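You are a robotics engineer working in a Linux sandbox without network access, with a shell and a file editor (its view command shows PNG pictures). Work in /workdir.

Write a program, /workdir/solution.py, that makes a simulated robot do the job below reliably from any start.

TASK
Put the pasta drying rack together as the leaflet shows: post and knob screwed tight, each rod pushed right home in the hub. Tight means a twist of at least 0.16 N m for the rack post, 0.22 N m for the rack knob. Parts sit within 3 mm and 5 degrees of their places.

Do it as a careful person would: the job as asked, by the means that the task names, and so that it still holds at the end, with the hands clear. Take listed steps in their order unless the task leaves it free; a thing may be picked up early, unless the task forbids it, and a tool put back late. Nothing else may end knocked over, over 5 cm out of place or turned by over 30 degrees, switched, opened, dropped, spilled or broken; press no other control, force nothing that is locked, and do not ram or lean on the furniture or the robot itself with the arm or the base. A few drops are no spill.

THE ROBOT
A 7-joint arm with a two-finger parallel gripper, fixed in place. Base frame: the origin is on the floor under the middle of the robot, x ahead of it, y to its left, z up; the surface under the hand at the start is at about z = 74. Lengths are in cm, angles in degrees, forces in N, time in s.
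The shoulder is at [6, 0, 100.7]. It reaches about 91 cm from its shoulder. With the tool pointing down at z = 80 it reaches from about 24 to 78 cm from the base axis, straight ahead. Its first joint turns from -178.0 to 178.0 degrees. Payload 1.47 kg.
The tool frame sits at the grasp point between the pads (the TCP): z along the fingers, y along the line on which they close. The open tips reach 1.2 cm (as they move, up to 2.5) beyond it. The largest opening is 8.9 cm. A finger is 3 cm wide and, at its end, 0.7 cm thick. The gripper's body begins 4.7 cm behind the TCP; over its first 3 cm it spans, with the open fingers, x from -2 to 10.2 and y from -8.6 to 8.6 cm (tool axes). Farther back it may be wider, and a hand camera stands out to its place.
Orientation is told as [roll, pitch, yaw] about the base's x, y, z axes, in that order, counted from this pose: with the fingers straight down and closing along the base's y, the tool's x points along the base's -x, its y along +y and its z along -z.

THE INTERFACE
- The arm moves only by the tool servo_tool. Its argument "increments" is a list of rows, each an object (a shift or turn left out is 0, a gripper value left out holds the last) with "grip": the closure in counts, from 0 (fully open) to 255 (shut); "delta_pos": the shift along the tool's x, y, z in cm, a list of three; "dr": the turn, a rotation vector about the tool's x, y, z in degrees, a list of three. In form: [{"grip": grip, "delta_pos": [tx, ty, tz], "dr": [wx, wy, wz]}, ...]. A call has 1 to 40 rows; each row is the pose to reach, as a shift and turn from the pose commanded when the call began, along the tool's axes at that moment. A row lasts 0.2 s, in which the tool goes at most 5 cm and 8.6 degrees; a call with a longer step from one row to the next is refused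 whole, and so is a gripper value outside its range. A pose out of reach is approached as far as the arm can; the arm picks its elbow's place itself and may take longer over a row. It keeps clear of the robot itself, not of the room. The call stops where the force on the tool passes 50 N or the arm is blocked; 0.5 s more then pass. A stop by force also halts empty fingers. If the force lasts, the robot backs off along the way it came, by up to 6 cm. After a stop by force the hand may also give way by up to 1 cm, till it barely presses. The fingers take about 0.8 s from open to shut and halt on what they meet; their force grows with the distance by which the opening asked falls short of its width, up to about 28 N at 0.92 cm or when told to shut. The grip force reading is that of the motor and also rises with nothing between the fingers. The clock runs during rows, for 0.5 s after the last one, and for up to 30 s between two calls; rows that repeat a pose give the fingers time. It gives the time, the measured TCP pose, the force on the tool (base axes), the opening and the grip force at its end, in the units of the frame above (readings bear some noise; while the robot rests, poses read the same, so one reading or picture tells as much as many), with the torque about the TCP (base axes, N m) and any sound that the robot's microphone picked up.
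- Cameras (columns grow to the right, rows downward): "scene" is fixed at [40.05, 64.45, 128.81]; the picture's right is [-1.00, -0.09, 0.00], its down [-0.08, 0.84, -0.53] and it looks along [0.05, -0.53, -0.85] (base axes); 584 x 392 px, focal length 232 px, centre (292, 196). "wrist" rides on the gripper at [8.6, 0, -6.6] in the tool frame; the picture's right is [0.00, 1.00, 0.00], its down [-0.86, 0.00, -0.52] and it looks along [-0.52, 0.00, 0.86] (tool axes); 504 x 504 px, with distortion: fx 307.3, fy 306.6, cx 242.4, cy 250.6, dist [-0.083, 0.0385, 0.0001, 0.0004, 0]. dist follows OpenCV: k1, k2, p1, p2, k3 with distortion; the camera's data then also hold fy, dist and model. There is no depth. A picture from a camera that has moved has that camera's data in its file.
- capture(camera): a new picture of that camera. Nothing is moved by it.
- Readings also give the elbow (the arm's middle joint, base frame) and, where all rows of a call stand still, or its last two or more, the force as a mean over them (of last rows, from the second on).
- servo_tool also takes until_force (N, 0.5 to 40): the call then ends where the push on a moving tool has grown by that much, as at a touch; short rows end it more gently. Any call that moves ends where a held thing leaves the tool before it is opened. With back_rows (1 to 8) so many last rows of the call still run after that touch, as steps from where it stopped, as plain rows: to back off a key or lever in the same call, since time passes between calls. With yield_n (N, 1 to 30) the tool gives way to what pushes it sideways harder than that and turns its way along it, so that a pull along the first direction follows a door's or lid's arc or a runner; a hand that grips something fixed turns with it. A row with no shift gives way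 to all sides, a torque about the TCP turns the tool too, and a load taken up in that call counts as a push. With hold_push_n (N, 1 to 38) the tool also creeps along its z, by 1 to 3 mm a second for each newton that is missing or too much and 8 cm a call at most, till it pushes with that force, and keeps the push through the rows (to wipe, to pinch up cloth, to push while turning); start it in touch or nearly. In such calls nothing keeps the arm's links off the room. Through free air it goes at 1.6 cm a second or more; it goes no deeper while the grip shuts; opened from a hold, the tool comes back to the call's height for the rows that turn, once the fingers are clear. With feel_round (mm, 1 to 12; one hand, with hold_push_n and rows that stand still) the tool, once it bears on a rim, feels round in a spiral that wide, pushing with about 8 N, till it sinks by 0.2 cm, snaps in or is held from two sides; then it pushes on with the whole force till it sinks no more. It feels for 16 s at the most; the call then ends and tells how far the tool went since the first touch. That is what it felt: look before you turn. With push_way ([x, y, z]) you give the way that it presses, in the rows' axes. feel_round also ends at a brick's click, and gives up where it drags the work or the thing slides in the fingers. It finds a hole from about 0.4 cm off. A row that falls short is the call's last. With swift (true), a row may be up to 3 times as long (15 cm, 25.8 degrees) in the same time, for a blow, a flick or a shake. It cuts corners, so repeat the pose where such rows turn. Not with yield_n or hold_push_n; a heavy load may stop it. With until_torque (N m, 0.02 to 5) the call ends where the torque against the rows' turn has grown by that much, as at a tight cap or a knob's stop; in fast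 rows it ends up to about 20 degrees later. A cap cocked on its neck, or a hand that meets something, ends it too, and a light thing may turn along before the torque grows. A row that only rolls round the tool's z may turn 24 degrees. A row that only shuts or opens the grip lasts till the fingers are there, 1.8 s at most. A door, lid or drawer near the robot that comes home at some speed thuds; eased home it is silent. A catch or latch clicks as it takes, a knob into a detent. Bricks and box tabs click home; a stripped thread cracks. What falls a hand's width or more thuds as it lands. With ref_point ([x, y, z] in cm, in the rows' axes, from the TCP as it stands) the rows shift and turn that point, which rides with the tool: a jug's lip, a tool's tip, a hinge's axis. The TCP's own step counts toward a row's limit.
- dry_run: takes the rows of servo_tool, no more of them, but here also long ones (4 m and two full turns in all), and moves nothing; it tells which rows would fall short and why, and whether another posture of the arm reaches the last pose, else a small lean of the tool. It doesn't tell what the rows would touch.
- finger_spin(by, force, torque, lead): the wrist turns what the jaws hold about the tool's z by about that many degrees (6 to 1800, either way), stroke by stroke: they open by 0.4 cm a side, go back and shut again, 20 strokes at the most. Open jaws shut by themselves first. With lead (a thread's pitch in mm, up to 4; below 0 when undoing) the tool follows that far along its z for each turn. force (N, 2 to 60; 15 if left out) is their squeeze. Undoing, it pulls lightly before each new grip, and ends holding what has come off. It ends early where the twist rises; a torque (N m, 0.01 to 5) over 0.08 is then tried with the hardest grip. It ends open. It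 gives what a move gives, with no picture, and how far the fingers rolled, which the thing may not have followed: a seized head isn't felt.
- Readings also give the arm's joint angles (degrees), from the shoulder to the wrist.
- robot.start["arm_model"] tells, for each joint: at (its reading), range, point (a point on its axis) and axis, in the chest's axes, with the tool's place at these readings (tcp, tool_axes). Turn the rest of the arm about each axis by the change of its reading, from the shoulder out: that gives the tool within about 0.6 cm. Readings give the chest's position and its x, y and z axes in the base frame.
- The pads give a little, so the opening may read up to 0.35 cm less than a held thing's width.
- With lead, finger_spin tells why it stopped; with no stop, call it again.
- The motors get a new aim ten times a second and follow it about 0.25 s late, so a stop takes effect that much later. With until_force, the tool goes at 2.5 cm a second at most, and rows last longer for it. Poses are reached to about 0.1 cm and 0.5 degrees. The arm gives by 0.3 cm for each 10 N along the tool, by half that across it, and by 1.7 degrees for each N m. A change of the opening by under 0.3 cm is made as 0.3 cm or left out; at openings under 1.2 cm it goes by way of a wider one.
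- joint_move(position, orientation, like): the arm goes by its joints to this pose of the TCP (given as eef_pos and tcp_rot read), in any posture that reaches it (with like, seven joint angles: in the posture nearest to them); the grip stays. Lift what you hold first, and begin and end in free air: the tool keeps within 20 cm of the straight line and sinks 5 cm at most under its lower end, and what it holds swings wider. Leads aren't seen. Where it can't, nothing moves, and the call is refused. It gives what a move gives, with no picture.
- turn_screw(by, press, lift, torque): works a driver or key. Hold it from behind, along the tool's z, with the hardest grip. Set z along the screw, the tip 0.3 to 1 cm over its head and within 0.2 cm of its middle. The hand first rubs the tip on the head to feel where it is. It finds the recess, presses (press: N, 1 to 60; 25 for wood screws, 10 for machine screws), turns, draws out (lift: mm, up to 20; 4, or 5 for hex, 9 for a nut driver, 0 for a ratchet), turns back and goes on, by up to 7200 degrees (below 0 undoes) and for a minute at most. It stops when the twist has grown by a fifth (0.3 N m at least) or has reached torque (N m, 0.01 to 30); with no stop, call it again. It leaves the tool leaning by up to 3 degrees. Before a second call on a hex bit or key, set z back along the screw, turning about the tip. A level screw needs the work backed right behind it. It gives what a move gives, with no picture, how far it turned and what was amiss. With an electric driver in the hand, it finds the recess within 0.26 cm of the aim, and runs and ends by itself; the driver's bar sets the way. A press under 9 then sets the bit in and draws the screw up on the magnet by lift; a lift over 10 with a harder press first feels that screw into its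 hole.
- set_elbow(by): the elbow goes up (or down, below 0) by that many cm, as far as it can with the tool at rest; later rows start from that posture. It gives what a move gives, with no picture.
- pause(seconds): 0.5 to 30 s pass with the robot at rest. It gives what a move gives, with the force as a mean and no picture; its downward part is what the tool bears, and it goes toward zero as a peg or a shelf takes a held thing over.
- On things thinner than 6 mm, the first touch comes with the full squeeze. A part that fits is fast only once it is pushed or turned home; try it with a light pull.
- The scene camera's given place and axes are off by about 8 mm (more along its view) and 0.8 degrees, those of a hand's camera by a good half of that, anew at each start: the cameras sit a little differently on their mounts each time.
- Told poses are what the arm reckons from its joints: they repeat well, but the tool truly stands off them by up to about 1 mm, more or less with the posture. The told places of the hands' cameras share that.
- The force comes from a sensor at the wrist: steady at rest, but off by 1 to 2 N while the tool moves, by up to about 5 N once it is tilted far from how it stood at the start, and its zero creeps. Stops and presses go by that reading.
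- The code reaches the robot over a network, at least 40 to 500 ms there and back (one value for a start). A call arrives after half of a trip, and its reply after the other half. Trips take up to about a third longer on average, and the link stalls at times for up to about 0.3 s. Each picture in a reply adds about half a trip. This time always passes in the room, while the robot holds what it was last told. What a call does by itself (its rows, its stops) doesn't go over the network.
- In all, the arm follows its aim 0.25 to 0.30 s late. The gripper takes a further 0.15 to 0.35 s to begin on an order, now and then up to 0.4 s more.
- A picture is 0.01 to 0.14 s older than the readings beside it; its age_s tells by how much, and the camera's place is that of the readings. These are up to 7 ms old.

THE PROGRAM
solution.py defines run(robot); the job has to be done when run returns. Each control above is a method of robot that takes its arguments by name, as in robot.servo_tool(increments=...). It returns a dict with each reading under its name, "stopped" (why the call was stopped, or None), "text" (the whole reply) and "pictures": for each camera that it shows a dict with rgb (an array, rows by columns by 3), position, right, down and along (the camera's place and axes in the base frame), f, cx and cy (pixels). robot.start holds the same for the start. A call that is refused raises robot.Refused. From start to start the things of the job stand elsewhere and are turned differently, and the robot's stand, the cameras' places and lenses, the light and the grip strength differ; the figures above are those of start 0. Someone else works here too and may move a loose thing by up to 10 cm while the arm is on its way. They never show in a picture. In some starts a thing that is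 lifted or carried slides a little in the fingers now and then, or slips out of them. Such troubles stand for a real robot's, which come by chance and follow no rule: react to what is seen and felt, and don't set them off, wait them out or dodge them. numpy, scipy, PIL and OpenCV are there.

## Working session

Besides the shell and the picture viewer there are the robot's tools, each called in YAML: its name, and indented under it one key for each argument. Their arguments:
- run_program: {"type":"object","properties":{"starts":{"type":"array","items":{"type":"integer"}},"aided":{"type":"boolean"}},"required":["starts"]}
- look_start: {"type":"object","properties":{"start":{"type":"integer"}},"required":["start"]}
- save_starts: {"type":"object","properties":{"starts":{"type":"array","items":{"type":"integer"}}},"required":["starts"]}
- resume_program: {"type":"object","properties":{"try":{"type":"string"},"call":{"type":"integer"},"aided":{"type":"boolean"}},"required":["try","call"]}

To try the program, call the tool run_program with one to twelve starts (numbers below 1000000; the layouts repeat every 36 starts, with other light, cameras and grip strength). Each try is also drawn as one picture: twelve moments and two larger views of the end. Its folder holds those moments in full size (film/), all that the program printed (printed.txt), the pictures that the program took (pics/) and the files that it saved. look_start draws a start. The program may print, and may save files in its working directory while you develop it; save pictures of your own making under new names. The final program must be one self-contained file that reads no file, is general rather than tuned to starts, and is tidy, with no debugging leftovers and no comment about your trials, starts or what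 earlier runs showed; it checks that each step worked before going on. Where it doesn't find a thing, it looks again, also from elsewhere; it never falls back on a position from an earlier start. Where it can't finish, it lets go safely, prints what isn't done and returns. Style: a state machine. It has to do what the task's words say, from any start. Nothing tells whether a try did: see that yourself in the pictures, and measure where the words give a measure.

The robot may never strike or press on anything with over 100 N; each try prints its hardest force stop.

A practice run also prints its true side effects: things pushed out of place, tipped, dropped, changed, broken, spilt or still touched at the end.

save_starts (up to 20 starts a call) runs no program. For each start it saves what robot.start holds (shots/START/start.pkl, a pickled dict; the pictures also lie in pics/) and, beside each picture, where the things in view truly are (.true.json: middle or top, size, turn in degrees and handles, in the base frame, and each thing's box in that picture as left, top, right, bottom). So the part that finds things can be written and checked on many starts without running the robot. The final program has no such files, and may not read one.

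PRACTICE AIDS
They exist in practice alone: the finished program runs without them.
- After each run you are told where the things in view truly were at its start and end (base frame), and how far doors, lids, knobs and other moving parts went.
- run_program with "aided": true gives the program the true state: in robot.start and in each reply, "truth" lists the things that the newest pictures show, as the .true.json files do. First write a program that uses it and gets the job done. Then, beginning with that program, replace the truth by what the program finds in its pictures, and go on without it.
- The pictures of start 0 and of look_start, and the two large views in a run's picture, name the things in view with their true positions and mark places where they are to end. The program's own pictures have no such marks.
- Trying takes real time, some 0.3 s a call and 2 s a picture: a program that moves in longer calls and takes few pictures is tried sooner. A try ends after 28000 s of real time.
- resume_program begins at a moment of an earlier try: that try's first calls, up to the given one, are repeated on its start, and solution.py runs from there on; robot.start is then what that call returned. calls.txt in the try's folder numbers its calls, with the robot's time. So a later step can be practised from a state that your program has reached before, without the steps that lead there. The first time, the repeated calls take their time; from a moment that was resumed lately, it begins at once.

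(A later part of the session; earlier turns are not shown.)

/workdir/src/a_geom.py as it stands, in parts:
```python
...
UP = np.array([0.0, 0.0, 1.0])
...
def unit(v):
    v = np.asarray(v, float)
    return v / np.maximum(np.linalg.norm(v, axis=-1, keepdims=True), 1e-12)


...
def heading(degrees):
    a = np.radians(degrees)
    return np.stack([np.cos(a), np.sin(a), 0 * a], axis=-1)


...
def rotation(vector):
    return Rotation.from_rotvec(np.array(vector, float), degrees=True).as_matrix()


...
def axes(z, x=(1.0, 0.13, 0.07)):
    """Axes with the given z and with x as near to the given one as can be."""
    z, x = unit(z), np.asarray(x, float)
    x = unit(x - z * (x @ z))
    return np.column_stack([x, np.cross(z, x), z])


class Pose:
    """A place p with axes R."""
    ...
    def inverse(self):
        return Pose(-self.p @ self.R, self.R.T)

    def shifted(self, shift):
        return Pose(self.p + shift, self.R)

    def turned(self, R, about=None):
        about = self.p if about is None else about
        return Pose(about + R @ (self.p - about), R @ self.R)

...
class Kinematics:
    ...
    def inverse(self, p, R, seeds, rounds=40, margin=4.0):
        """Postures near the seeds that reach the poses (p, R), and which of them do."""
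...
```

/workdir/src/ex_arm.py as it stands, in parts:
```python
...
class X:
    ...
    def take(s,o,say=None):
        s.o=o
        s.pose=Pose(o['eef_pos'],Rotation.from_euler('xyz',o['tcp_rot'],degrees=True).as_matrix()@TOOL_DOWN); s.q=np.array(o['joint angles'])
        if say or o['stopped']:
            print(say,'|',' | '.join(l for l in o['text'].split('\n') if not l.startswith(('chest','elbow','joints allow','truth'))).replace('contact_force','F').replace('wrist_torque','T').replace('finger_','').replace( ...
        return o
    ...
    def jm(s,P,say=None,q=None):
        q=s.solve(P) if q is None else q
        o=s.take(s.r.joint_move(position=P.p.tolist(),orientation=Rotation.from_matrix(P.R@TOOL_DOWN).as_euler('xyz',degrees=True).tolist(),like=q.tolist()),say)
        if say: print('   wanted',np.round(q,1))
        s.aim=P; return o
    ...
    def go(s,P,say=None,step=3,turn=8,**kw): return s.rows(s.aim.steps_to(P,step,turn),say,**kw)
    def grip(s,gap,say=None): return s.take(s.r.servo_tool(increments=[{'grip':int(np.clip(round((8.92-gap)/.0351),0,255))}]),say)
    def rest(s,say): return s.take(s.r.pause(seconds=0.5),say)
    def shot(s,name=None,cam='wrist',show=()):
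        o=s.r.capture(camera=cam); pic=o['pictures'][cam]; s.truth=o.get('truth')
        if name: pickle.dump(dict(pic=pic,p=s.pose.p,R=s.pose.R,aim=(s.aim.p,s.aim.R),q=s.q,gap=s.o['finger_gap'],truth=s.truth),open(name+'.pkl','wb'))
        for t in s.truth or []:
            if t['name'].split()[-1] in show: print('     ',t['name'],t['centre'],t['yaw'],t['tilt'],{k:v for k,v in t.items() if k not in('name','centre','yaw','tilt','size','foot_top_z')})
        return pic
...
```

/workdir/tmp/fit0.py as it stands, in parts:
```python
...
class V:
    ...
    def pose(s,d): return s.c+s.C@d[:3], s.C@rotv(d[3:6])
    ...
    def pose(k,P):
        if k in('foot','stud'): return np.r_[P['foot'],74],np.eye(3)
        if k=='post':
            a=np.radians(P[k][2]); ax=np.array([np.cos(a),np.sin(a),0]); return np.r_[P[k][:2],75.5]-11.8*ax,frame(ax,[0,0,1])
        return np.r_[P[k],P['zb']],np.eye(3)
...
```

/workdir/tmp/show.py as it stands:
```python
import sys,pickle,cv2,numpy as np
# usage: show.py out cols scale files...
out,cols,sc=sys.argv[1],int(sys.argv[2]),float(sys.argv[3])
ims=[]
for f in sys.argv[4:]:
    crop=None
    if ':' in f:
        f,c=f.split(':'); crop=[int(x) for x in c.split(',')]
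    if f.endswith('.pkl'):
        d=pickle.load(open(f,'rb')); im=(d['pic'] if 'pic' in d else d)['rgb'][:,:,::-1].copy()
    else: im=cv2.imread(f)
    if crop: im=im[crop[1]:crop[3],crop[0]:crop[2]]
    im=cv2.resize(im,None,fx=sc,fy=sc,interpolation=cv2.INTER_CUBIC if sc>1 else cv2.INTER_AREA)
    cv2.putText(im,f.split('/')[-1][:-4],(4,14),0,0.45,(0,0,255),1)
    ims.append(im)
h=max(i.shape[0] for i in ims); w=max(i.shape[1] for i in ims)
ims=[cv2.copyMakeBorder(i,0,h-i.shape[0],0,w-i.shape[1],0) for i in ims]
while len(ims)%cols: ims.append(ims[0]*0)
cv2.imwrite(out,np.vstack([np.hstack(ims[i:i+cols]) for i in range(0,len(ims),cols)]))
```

```bash
cd /workdir/runs/011_start20; head -22 printed.txt | cut -c1-420; sed -n '72,94p' calls.txt | tr '\n' ';'; tail -3 calls.txt;  python3 /workdir/tmp/show.py /workdir/tmp/a.png 3 1 knobon.pkl rodpre.pkl rodshut.pkl rod2.pkl rod04.pkl in15.pkl
```

```text
model in start: True
spin | time_s: 383.4 | eef_pos: [45.92, 11.71, 103.78] | tcp_rot: [0.5, -0.3, 39.8] | F: [0.1, -0.3, 0.4] | mean force: [0.08, -0.16, 0.32] | T: [0.05, 0.04, -0.01] | gap: 4.88 | force: 0.0 | q: [-6.3, -13.2, 20.0, 118.2, 5.2, 74.2, 152.0] | fingers rolled: 1050.0 | strokes: 7
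      marble foot [45.8, 11.7, 76.5] -160.0 0 {}
      rack hub [45.9, 11.7, 97.8] -113.0 0 {}
      rack post [45.8, 11.7, 89.4] -68.0 0 {}
      rack knob [45.8, 11.7, 101.9] -114.0 0 {}
spin | time_s: 421.7 | eef_pos: [45.95, 11.7, 103.75] | tcp_rot: [-1.0, 0.1, -139.0] | F: [-0.2, 0.0, 0.7] | mean force: [-0.08, 0.1, 0.65] | T: [0.01, 0.01, -0.01] | gap: 4.88 | force: 0.0 | q: [11.0, -11.9, 4.4, 117.9, 1.9, 74.4, -26.3] | fingers rolled: 231.0 | strokes: 4 | stopped: the twist at the wrist rose to the torque asked for
      marble foot [45.8, 11.7, 76.5] -160.0 0 {}
      rack hub [45.9, 11.7, 97.8] -121.0 0 {}
      rack post [45.8, 11.7, 89.4] -75.0 0 {}
      rack knob [45.8, 11.7, 101.8] 12.0 0 {}
at | time_s: 434.3 | eef_pos: [42.42, 34.36, 77.83] | tcp_rot: [0.1, 0.0, -168.0] | F: [-0.1, 0.0, 0.5] | T: [0.01, 0.02, -0.01] | gap: 3.0 | force: 0.0 | q: [42.5, 22.7, 0.8, 121.5, -0.7, 35.9, 31.9]
shut | time_s: 435.9 | eef_pos: [42.43, 34.39, 77.86] | tcp_rot: [0.1, 0.1, -168.0] | F: [-0.1, -0.1, 0.6] | mean force: [-0.05, -0.04, 0.69] | T: [0.01, 0.02, -0.01] | gap: 0.96 | force: 28.1 | q: [42.6, 22.7, 0.8, 121.4, -0.7, 35.9, 31.9]
      drying rod [38.4, 54.0, 76.6] 102.0 90 {}
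      drying rod [39.2, 50.0, 76.6] 102.0 90 {}
      drying rod [40.0, 46.1, 76.6] 102.0 90 {}
      drying rod [40.8, 42.2, 76.6] 102.0 90 {}
      drying rod [41.6, 38.3, 76.6] 102.0 90 {}
      drying rod [42.4, 34.4, 76.6] 102.0 90 {}
lift | time_s: 440.4 | eef_pos: [42.41, 34.38, 113.82] | tcp_rot: [0.1, 0.1, -168.0] | F: [-0.4, -0.1, 0.3] | mean force: [-0.35, -0.03, 0.45] | T: [0.03, -0.03, -0.02] | gap: 0.92 | force: 27.7 | q: [40.8, 6.7, 2.9, 80.7, -0.4, 92.6, 31.7]
az -1.0
jm | time_s: 442.8 | eef_pos: [60.49, 11.55, 112.1] | tcp_rot: [0.2, 0.1, 179.0] | F: [-0.4, -0.5, 0.7] | T: [0.07, -0.03, -0.01] | gap: 0.92 | force: 27.8 | q: [12.4, 18.9, -0.5, 67.2, 0.0, 93.9, 13.0]
72 312.4 s servo_tool;73 315.4 s servo_tool;74 383.4 s finger_spin;75 383.5 s capture;76 421.7 s finger_spin;77 421.9 s capture;78 423.3 s servo_tool;79 424.8 s servo_tool;80 426.4 s servo_tool;81 426.6 s capture;82 428.7 s joint_move;83 431.7 s servo_tool;84 431.9 s capture;85 434.3 s servo_tool;86 435.9 s servo_tool;87 436.0 s capture;88 439.3 s servo_tool;89 440.4 s pause;90 442.8 s joint_move;91 445.4 s servo_tool;92 445.5 s capture;93 446.6 s servo_tool;94 446.8 s capture;140 490.3 s servo_tool
141 491.4 s pause
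142 491.6 s capture
```

View /workdir/tmp/a.png

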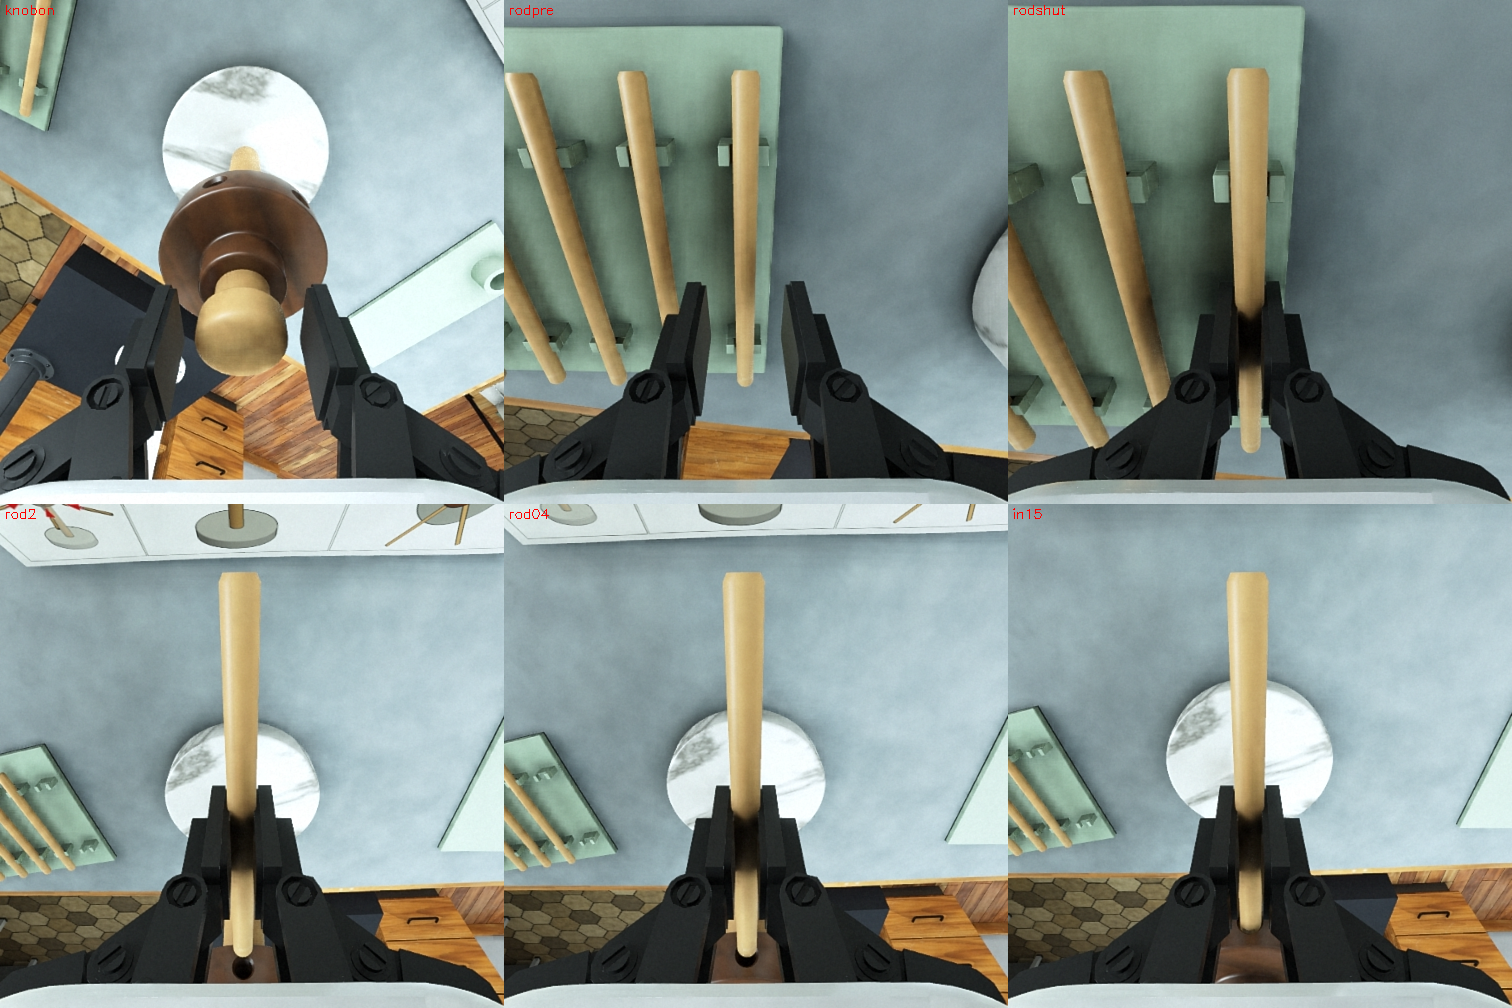

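```bash
cd /workdir
grep -n "" runs/011_start20/calls.txt | sed -n '126,142p' | tr '\n' ';'; python3 -c "
import cv2; im=cv2.imread('/workdir/runs/011_start20/film.png'); print(im.shape); cv2.imwrite('/workdir/tmp/a.png',im[-int(im.shape[0]*.45):])"
cat > src/ex9.py <<'E'
def down(p,yaw,tilt=0):
    h=heading(yaw); z=-UP*np.cos(np.radians(tilt))+h*np.sin(np.radians(tilt))
    return Pose(p,axes(z,h))
F=np.array([45.8,11.7,74])
def run(robot):
    a=X(robot); out=heading(-1); B=axes(UP,out)
    def rep(n):
        t=a.o['text']; ex=[k for k in a.o if k not in robot.start]; o=a.rest(None); a.shot()
        print(n,np.round(B.T@(a.pose.p-F),2),np.round(B.T@o['mean force'],1),ex,[(t['name'][-4:],t['centre'],t['tilt']) for t in a.truth if t['name']=='drying rod' and t['centre'][2]>90 or t['name']=='rack hub'])
    a.go(a.aim.shifted(-out*1.5)); rep('pre')
    for f in (3,5,7):
        a.go(a.aim.shifted(-out*4),'push',step=.15,until_force=f); rep(f'push {f}')
        for i in range(3):
            a.go(a.aim.shifted(out*.25)); rep('pull')
    a.go(a.aim.shifted(-out*2),'push',step=.1,until_force=6); rep('push')
    a.grip(2.5); rep('open'); a.take(robot.pause(seconds=10)); rep('later')
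E
cat src/a_geom.py src/ex_arm.py src/ex9.py > solution.py
```

```text
126:126 478.5 s servo_tool;127:127 479.7 s pause;128:128 480.6 s servo_tool;129:129 481.8 s pause;130:130 482.0 s capture;131:131 483.0 s servo_tool;132:132 484.2 s pause;133:133 484.4 s capture;134:134 485.4 s servo_tool;135:135 486.6 s pause;136:136 486.8 s capture;137:137 487.8 s servo_tool;138:138 489.0 s pause;139:139 489.2 s capture;140:140 490.3 s servo_tool;141:141 491.4 s pause;142:142 491.6 s capture;(1000, 1280, 3)
```

View /workdir/tmp/a.png

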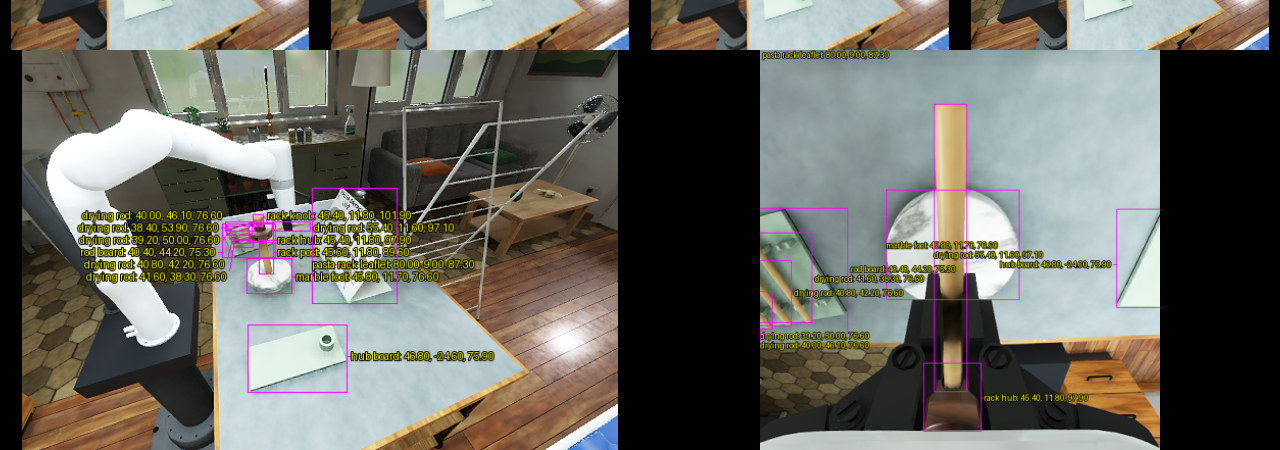

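resume_program:
  try: "runs/011_start20"
  call: 91
  aided: true

```text
start 20: the program ran to its end; ended at 505 s after 48 calls; force stops 0; side effects: none; picture: runs/012_start20/film.png
truly, at the start (base frame, cm): marble foot middle [45.8, 11.7, 76.5], turned -160.0 degrees; rack hub middle [47.0, -16.8, 76.9], turned -108.0 degrees; drying rod middle [38.4, 54.0, 76.6], turned 102.0 degrees; drying rod middle [39.2, 50.1, 76.6], turned 102.0 degrees; drying rod middle [40.0, 46.2, 76.6], turned 102.0 degrees; drying rod middle [40.8, 42.3, 76.6], turned 102.0 degrees; drying rod middle [41.6, 38.4, 76.6], turned 102.0 degrees; drying rod middle [42.4, 34.4, 76.6], turned 102.0 degrees; rack post middle [58.0, -16.3, 76.2], turned 46.0 degrees; rack knob middle [39.7, -26.5, 76.7], turned 146.0 degrees; rod board middle [40.4, 44.3, 75.3], turned -78.0 degrees
truly, at the end (base frame, cm): marble foot middle [45.8, 11.7, 76.5], turned -160.0 degrees; rack hub middle [45.9, 11.7, 97.8], turned -121.0 degrees; drying rod middle [38.4, 53.9, 76.6], turned 102.0 degrees; drying rod middle [39.2, 50.0, 76.6], turned 102.0 degrees; drying rod middle [40.0, 46.1, 76.6], turned 102.0 degrees; drying rod middle [40.8, 42.2, 76.6], turned 102.0 degrees; drying rod middle [41.6, 38.3, 76.6], turned 102.0 degrees; drying rod middle [55.8, 11.6, 96.6], turned 97.0 degrees; rack post middle [45.8, 11.7, 89.4], turned -75.0 degrees; rack knob middle [45.8, 11.7, 101.8], turned 12.0 degrees; pasta rack leaflet middle [80.0, 9.0, 87.3], turned -90.0 degrees; rod board middle [40.4, 44.2, 75.3], turned -78.0 degrees; hub board middle [46.8, -24.6, 75.9], turned -93.0 degrees
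.8], 0), (' rod', [56.4, 11.6, 96.9], 90)]
push | time_s: 464.9 | eef_pos: [55.71, 11.56, 98.2] | tcp_rot: [0.1, 0.5, 178.9] | F: [0.5, -0.3, 0.2] | T: [0.06, 0.0, -0.02] | gap: 0.92 | force: 27.5 | q: [12.9, 6.8, 0.3, 106.3, -0.3, 66.3, 14.5] | stopped in row 8: the force on the tool changed by as much as was asked; the commanded pose now lies on the row's line, as far along as the tool got
push 5 [9.920e+00 2.000e-02 2.418e+01] [ 0.6 -0.2  0.4] ['stopped in row 8'] [(' hub', [45.8, 11.7, 97.8], 0), (' rod', [55.7, 11.6, 96.9], 90)]
pull [10.12 -0.03 24.19] [-0.   0.   0.6] [] [(' hub', [45.9, 11.7, 97.8], 0), (' rod', [55.9, 11.5, 96.9], 90)]
pull [ 1.033e+01 -2.000e-02  2.418e+01] [0.1 0.1 0.3] [] [(' hub', [45.9, 11.7, 97.8], 0), (' rod', [56.2, 11.6, 96.9], 90)]
pull [10.63  0.06 24.11] [-0.  -0.4  0.9] [] [(' hub', [45.9, 11.7, 97.8], 0), (' rod', [56.5, 11.6, 96.8], 90)]
push | time_s: 476.0 | eef_pos: [55.74, 11.51, 98.21] | tcp_rot: [-0.1, 0.1, 178.8] | F: [0.7, -0.8, 0.0] | T: [0.15, -0.07, -0.03] | gap: 0.92 | force: 28.3 | q: [12.8, 7.1, 0.3, 106.0, 0.0, 66.8, 14.2] | stopped in row 9: the force on the tool changed by as much as was asked; the commanded pose now lies on the row's line, as far along as the tool got
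push 7 [ 9.940e+00 -2.000e-02  2.419e+01] [ 1.  -0.7  0.4] ['stopped in row 9'] [(' hub', [45.8, 11.7, 97.8], 0), (' rod', [55.7, 11.6, 96.9], 90)]
pull [1.015e+01 2.000e-02 2.416e+01] [-0.1 -0.5  0.8] [] [(' hub', [45.9, 11.7, 97.8], 0), (' rod', [56.0, 11.6, 96.9], 90)]
pull [10.32 -0.04 24.17] [ 0.1 -0.3  0.3] [] [(' hub', [45.9, 11.7, 97.8], 0), (' rod', [56.1, 11.5, 96.9], 90)]
pull [ 1.057e+01 -1.000e-02  2.418e+01] [-0.1 -0.2  0.5] [] [(' hub', [45.9, 11.7, 97.8], 0), (' rod', [56.4, 11.6, 96.9], 90)]
push | time_s: 487.8 | eef_pos: [55.72, 11.49, 98.22] | tcp_rot: [-0.1, 0.6, 178.7] | F: [0.4, -0.2, 0.5] | T: [0.05, -0.04, -0.02] | gap: 0.92 | force: 27.9 | q: [12.7, 6.7, 0.3, 106.5, -0.1, 66.1, 14.3] | stopped in row 12: the force on the tool changed by as much as was asked; the commanded pose now lies on the row's line, as far along as the tool got
push [ 9.93 -0.03 24.12] [ 2.3 -0.5  0.6] ['stopped in row 12'] [(' hub', [45.8, 11.7, 97.8], 0), (' rod', [55.7, 11.6, 96.9], 90)]
open [ 9.92 -0.03 24.12] [ 0.3 -0.4  0.7] ['mean force'] [(' hub', [45.9, 11.7, 97.8], 0), (' rod', [55.8, 11.6, 96.6], 92)]
later [ 9.93 -0.03 24.12] [ 0.3 -0.4  0.8] ['mean force'] [(' hub', [45.9, 11.7, 97.8], 0), (' rod', [55.8, 11.6, 96.6], 92)]
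```

```bash
cd /workdir
cat > src/ex10.py <<'E'
def down(p,yaw,tilt=0):
    h=heading(yaw); z=-UP*np.cos(np.radians(tilt))+h*np.sin(np.radians(tilt))
    return Pose(p,axes(z,h))
F=np.array([45.8,11.7,74])
CT=Pose([8.6,0,-6.55],Rotation.from_matrix(np.column_stack([[0,1,0],[-0.856,0,-0.517],[-0.517,0,0.856]])).as_matrix())
def cam(c,t,dn):
    al=unit(np.array(t,float)-c); return Pose(c,axes(al,np.cross(dn,al)))@CT.inverse()
def run(robot):
    np.set_printoptions(suppress=True)
    a=X(robot); out=heading(-1); B=axes(UP,out)
    def rep(n):
        ex={k:a.o[k] for k in a.o if k not in robot.start and k!='mean force'}; o=a.rest(None); a.shot()
        print(n,np.round(B.T@(a.pose.p-F),2),np.round(B.T@o['mean force'],1),np.round(B.T@o['wrist_torque'],2),ex,[(t['name'][-4:],t['centre'],t['tilt']) for t in a.truth if t['name']=='drying rod' and t['centre'][2]>90 or t['name']=='rack hub'])
    a.aim=down(F+out*(12.7-3.6)+UP*24.1,-1)
    for i in range(5):
        a.go(a.aim.shifted(out*.3)); rep('pull')
    a.go(a.aim.shifted(-out*.8)); rep('back')
    for i in range(7):
        a.go(a.aim.shifted(-out*.17-UP*.1).turned(rotation(np.cross(UP,out)*.8))); rep('hard')
    a.go(down(F+out*9.9+UP*24.1,-1)); rep('ease')
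    for i in range(2):
        a.go(a.aim.shifted(out*.3)); rep('pull')
    a.go(a.aim.shifted(-out*.6)); a.grip(3); rep('open'); a.go(a.aim.shifted(UP*14)); a.grip(9)
    a.jm(cam(np.array([63,-6,90.]),[75,-5,80],UP)); a.shot('leaf')
    a.go(cam(np.array([65,-5,88.]),[75,-5,81.5],UP)); a.shot('leaf2')
E
cat src/a_geom.py src/ex_arm.py src/ex10.py > solution.py
```

```text
(no output)
```

resume_program:
  try: "runs/011_start20"
  call: 141
  aided: true

```text
start 20: the program ran to its end; ended at 543 s after 58 calls; force stops 0; side effects: wj rack leaflet is still touched; picture: runs/013_start20/film.png
truly, at the start (base frame, cm): marble foot middle [45.8, 11.7, 76.5], turned -160.0 degrees; rack hub middle [47.0, -16.8, 76.9], turned -108.0 degrees; drying rod middle [38.4, 54.0, 76.6], turned 102.0 degrees; drying rod middle [39.2, 50.1, 76.6], turned 102.0 degrees; drying rod middle [40.0, 46.2, 76.6], turned 102.0 degrees; drying rod middle [40.8, 42.3, 76.6], turned 102.0 degrees; drying rod middle [41.6, 38.4, 76.6], turned 102.0 degrees; drying rod middle [42.4, 34.4, 76.6], turned 102.0 degrees; rack post middle [58.0, -16.3, 76.2], turned 46.0 degrees; rack knob middle [39.7, -26.5, 76.7], turned 146.0 degrees; rod board middle [40.4, 44.3, 75.3], turned -78.0 degrees
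truly, at the end (base frame, cm): marble foot middle [45.8, 11.7, 76.5], turned -160.0 degrees; rack hub middle [45.8, 11.7, 97.8], turned -121.0 degrees; drying rod middle [38.4, 53.9, 76.6], turned 102.0 degrees; drying rod middle [39.2, 50.0, 76.6], turned 102.0 degrees; drying rod middle [40.0, 46.1, 76.6], turned 102.0 degrees; drying rod middle [40.8, 42.2, 76.6], turned 102.0 degrees; drying rod middle [41.6, 38.3, 76.6], turned 102.0 degrees; rack post middle [45.8, 11.7, 89.4], turned -75.0 degrees; rack knob middle [45.8, 11.7, 101.8], turned 12.0 degrees; pasta rack leaflet middle [80.5, 9.0, 87.3], turned -89.0 degrees; hub board middle [46.8, -24.6, 75.9], turned -93.0 degrees
l [10.62  0.02 24.12] [-0.2  0.2  0.4] [-0.02  0.02 -0.02] {"joints allow a turn about the tool's z of": [160.0, -190.0]} [(' hub', [45.8, 11.7, 97.8], 0), (' rod', [56.4, 11.6, 96.9], 90)]
back [ 9.9   0.03 24.14] [ 2.2 -1.   0.6] [ 0.08 -0.02  0.02] {"joints allow a turn about the tool's z of": [160.0, -190.0]} [(' hub', [45.8, 11.7, 97.8], 0), (' rod', [55.7, 11.6, 96.9], 90)]
hard [ 9.91  0.01 24.1 ] [ 6.3  0.4 -0.2] [ 0.02 -0.14 -0.05] {"joints allow a turn about the tool's z of": [160.0, -190.0]} [(' hub', [45.8, 11.7, 97.8], 0), (' rod', [55.7, 11.6, 96.8], 90)]
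hard [ 9.86 -0.01 24.08] [ 9.3 -0.2  0.7] [ 0.05 -0.17 -0.03] {"joints allow a turn about the tool's z of": [160.0, -190.0]} [(' hub', [45.7, 11.7, 97.8], 0), (' rod', [55.6, 11.6, 96.8], 91)]
hard [ 9.7  -0.05 24.09] [9.5 0.1 0.5] [ 0.01 -0.08 -0.04] {"joints allow a turn about the tool's z of": [160.0, -190.0]} [(' hub', [45.6, 11.7, 97.9], 1), (' rod', [55.5, 11.6, 96.8], 92)]
hard [ 9.64  0.02 24.13] [10.7  0.2  2.6] [ 0.02 -0.29 -0.03] {"joints allow a turn about the tool's z of": [160.0, -190.0]} [(' hub', [45.5, 11.7, 97.9], 1), (' rod', [55.4, 11.6, 96.9], 91)]
hard [ 9.56  0.02 24.22] [12.3  0.   4.3] [ 0.01 -0.36 -0.03] {"joints allow a turn about the tool's z of": [160.0, -190.0]} [(' hub', [45.4, 11.8, 97.9], 1), (' rod', [55.3, 11.6, 96.9], 91)]
hard [ 9.46 -0.02 24.22] [13.8  0.3  6.2] [ 0.03 -0.37 -0.04] {"joints allow a turn about the tool's z of": [160.0, -190.0]} [(' hub', [45.3, 11.7, 98.0], 1), (' rod', [55.3, 11.6, 97.0], 91)]
hard [ 9.36 -0.01 24.28] [14.8  0.3  7.5] [ 0.06 -0.36 -0.05] {"joints allow a turn about the tool's z of": [160.0, -190.0]} [(' hub', [45.2, 11.8, 98.0], 1), (' rod', [55.2, 11.6, 97.1], 91)]
ease [ 9.87  0.05 24.18] [-1.3 -0.6  2.9] [0.08 0.19 0.01] {"joints allow a turn about the tool's z of": [160.0, -190.0]} [(' hub', [45.8, 11.7, 97.8], 0), (' rod', [55.8, 11.6, 97.0], 89)]
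pull [10.23  0.02 24.19] [-0.6  0.   1.6] [ 0.02  0.1  -0.02] {"joints allow a turn about the tool's z of": [160.0, -190.0]} [(' hub', [45.8, 11.7, 97.8], 0), (' rod', [56.1, 11.6, 97.0], 89)]
pull [10.49  0.02 24.14] [-1.2 -0.1  2.2] [ 0.02  0.14 -0.01] {"joints allow a turn about the tool's z of": [160.0, -190.0]} [(' hub', [45.8, 11.7, 97.8], 0), (' rod', [56.4, 11.6, 97.0], 89)]
open [ 9.95 -0.02 24.16] [-0.3 -0.4  0.7] [ 0.08 -0.03 -0.01] {"joints allow a turn about the tool's z of": [160.0, -190.0]} [(' hub', [45.8, 11.7, 97.8], 0), (' rod', [55.9, 11.6, 96.6], 92)]
```

```bash
cd /workdir/runs/013_start20 && head -8 printed.txt | cut -c1-260; python3 /workdir/tmp/show.py /workdir/tmp/a.png 2 1.4 leaf.pkl leaf2.pkl
```

```text
model in start: True
pull [ 9.76 -0.02 24.27] [ 8.2 -0.4 -0.3] [ 0.04 -0.11 -0.02] {"joints allow a turn about the tool's z of": [160.0, -190.0]} [(' hub', [45.7, 11.8, 97.9], 0), (' rod', [55.6, 11.6, 97.0], 90)]
pull [ 9.91 -0.01 24.18] [ 4.9 -1.   0.7] [0.04 0.02 0.05] {"joints allow a turn about the tool's z of": [160.0, -190.0]} [(' hub', [45.8, 11.7, 97.8], 0), (' rod', [55.7, 11.6, 96.9], 90)]
pull [10.03  0.05 24.18] [-0.2 -0.4  0.8] [ 0.05 -0.01  0.  ] {"joints allow a turn about the tool's z of": [160.0, -190.0]} [(' hub', [45.8, 11.7, 97.8], 0), (' rod', [55.8, 11.6, 96.9], 90)]
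pull [10.28  0.02 24.14] [-0.2  0.   0.6] [-0.01 -0.01 -0.01] {"joints allow a turn about the tool's z of": [160.0, -190.0]} [(' hub', [45.8, 11.7, 97.8], 0), (' rod', [56.1, 11.6, 96.9], 90)]
pull [10.62  0.02 24.12] [-0.2  0.2  0.4] [-0.02  0.02 -0.02] {"joints allow a turn about the tool's z of": [160.0, -190.0]} [(' hub', [45.8, 11.7, 97.8], 0), (' rod', [56.4, 11.6, 96.9], 90)]
back [ 9.9   0.03 24.14] [ 2.2 -1.   0.6] [ 0.08 -0.02  0.02] {"joints allow a turn about the tool's z of": [160.0, -190.0]} [(' hub', [45.8, 11.7, 97.8], 0), (' rod', [55.7, 11.6, 96.9], 90)]
hard [ 9.91  0.01 24.1 ] [ 6.3  0.4 -0.2] [ 0.02 -0.14 -0.05] {"joints allow a turn about the tool's z of": [160.0, -190.0]} [(' hub', [45.8, 11.7, 97.8], 0), (' rod', [55.7, 11.6, 96.8], 90)]
```

View /workdir/tmp/a.png

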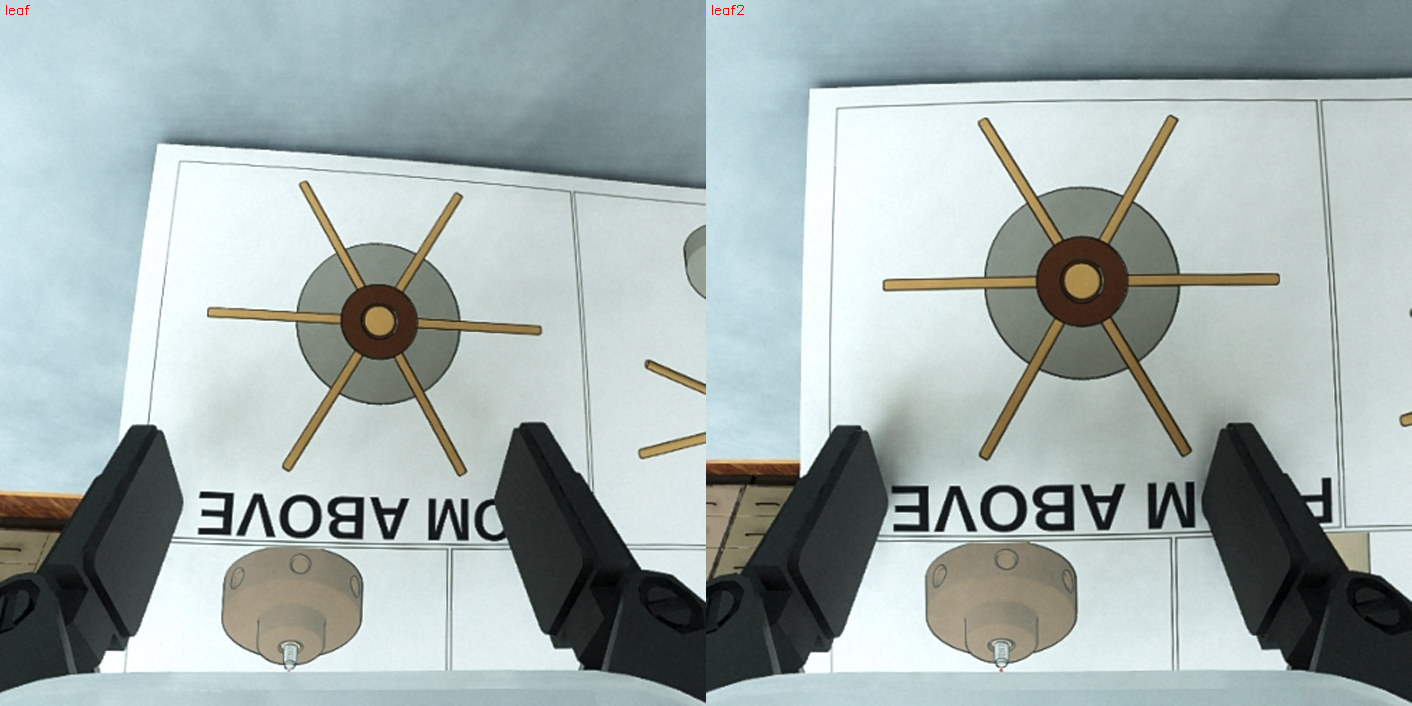

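```bash
cd /workdir
cat > src/ex11.py <<'E'
def down(p,yaw,tilt=0):
    h=heading(yaw); z=-UP*np.cos(np.radians(tilt))+h*np.sin(np.radians(tilt))
    return Pose(p,axes(z,h))
def run(robot):
    a=X(robot)
    a.go(a.aim.shifted(UP*(110-a.aim.p[2])))
    for i,(x,y,yaw) in enumerate(((46,-28,-10),(50,-6,0),(44,16,0),(44,40,15))):
        a.jm(down([x,y,117],yaw,33)); a.shot(f's{i}')
E
cat src/a_geom.py src/ex_arm.py src/ex11.py > solution.py
```

```text
(no output)
```

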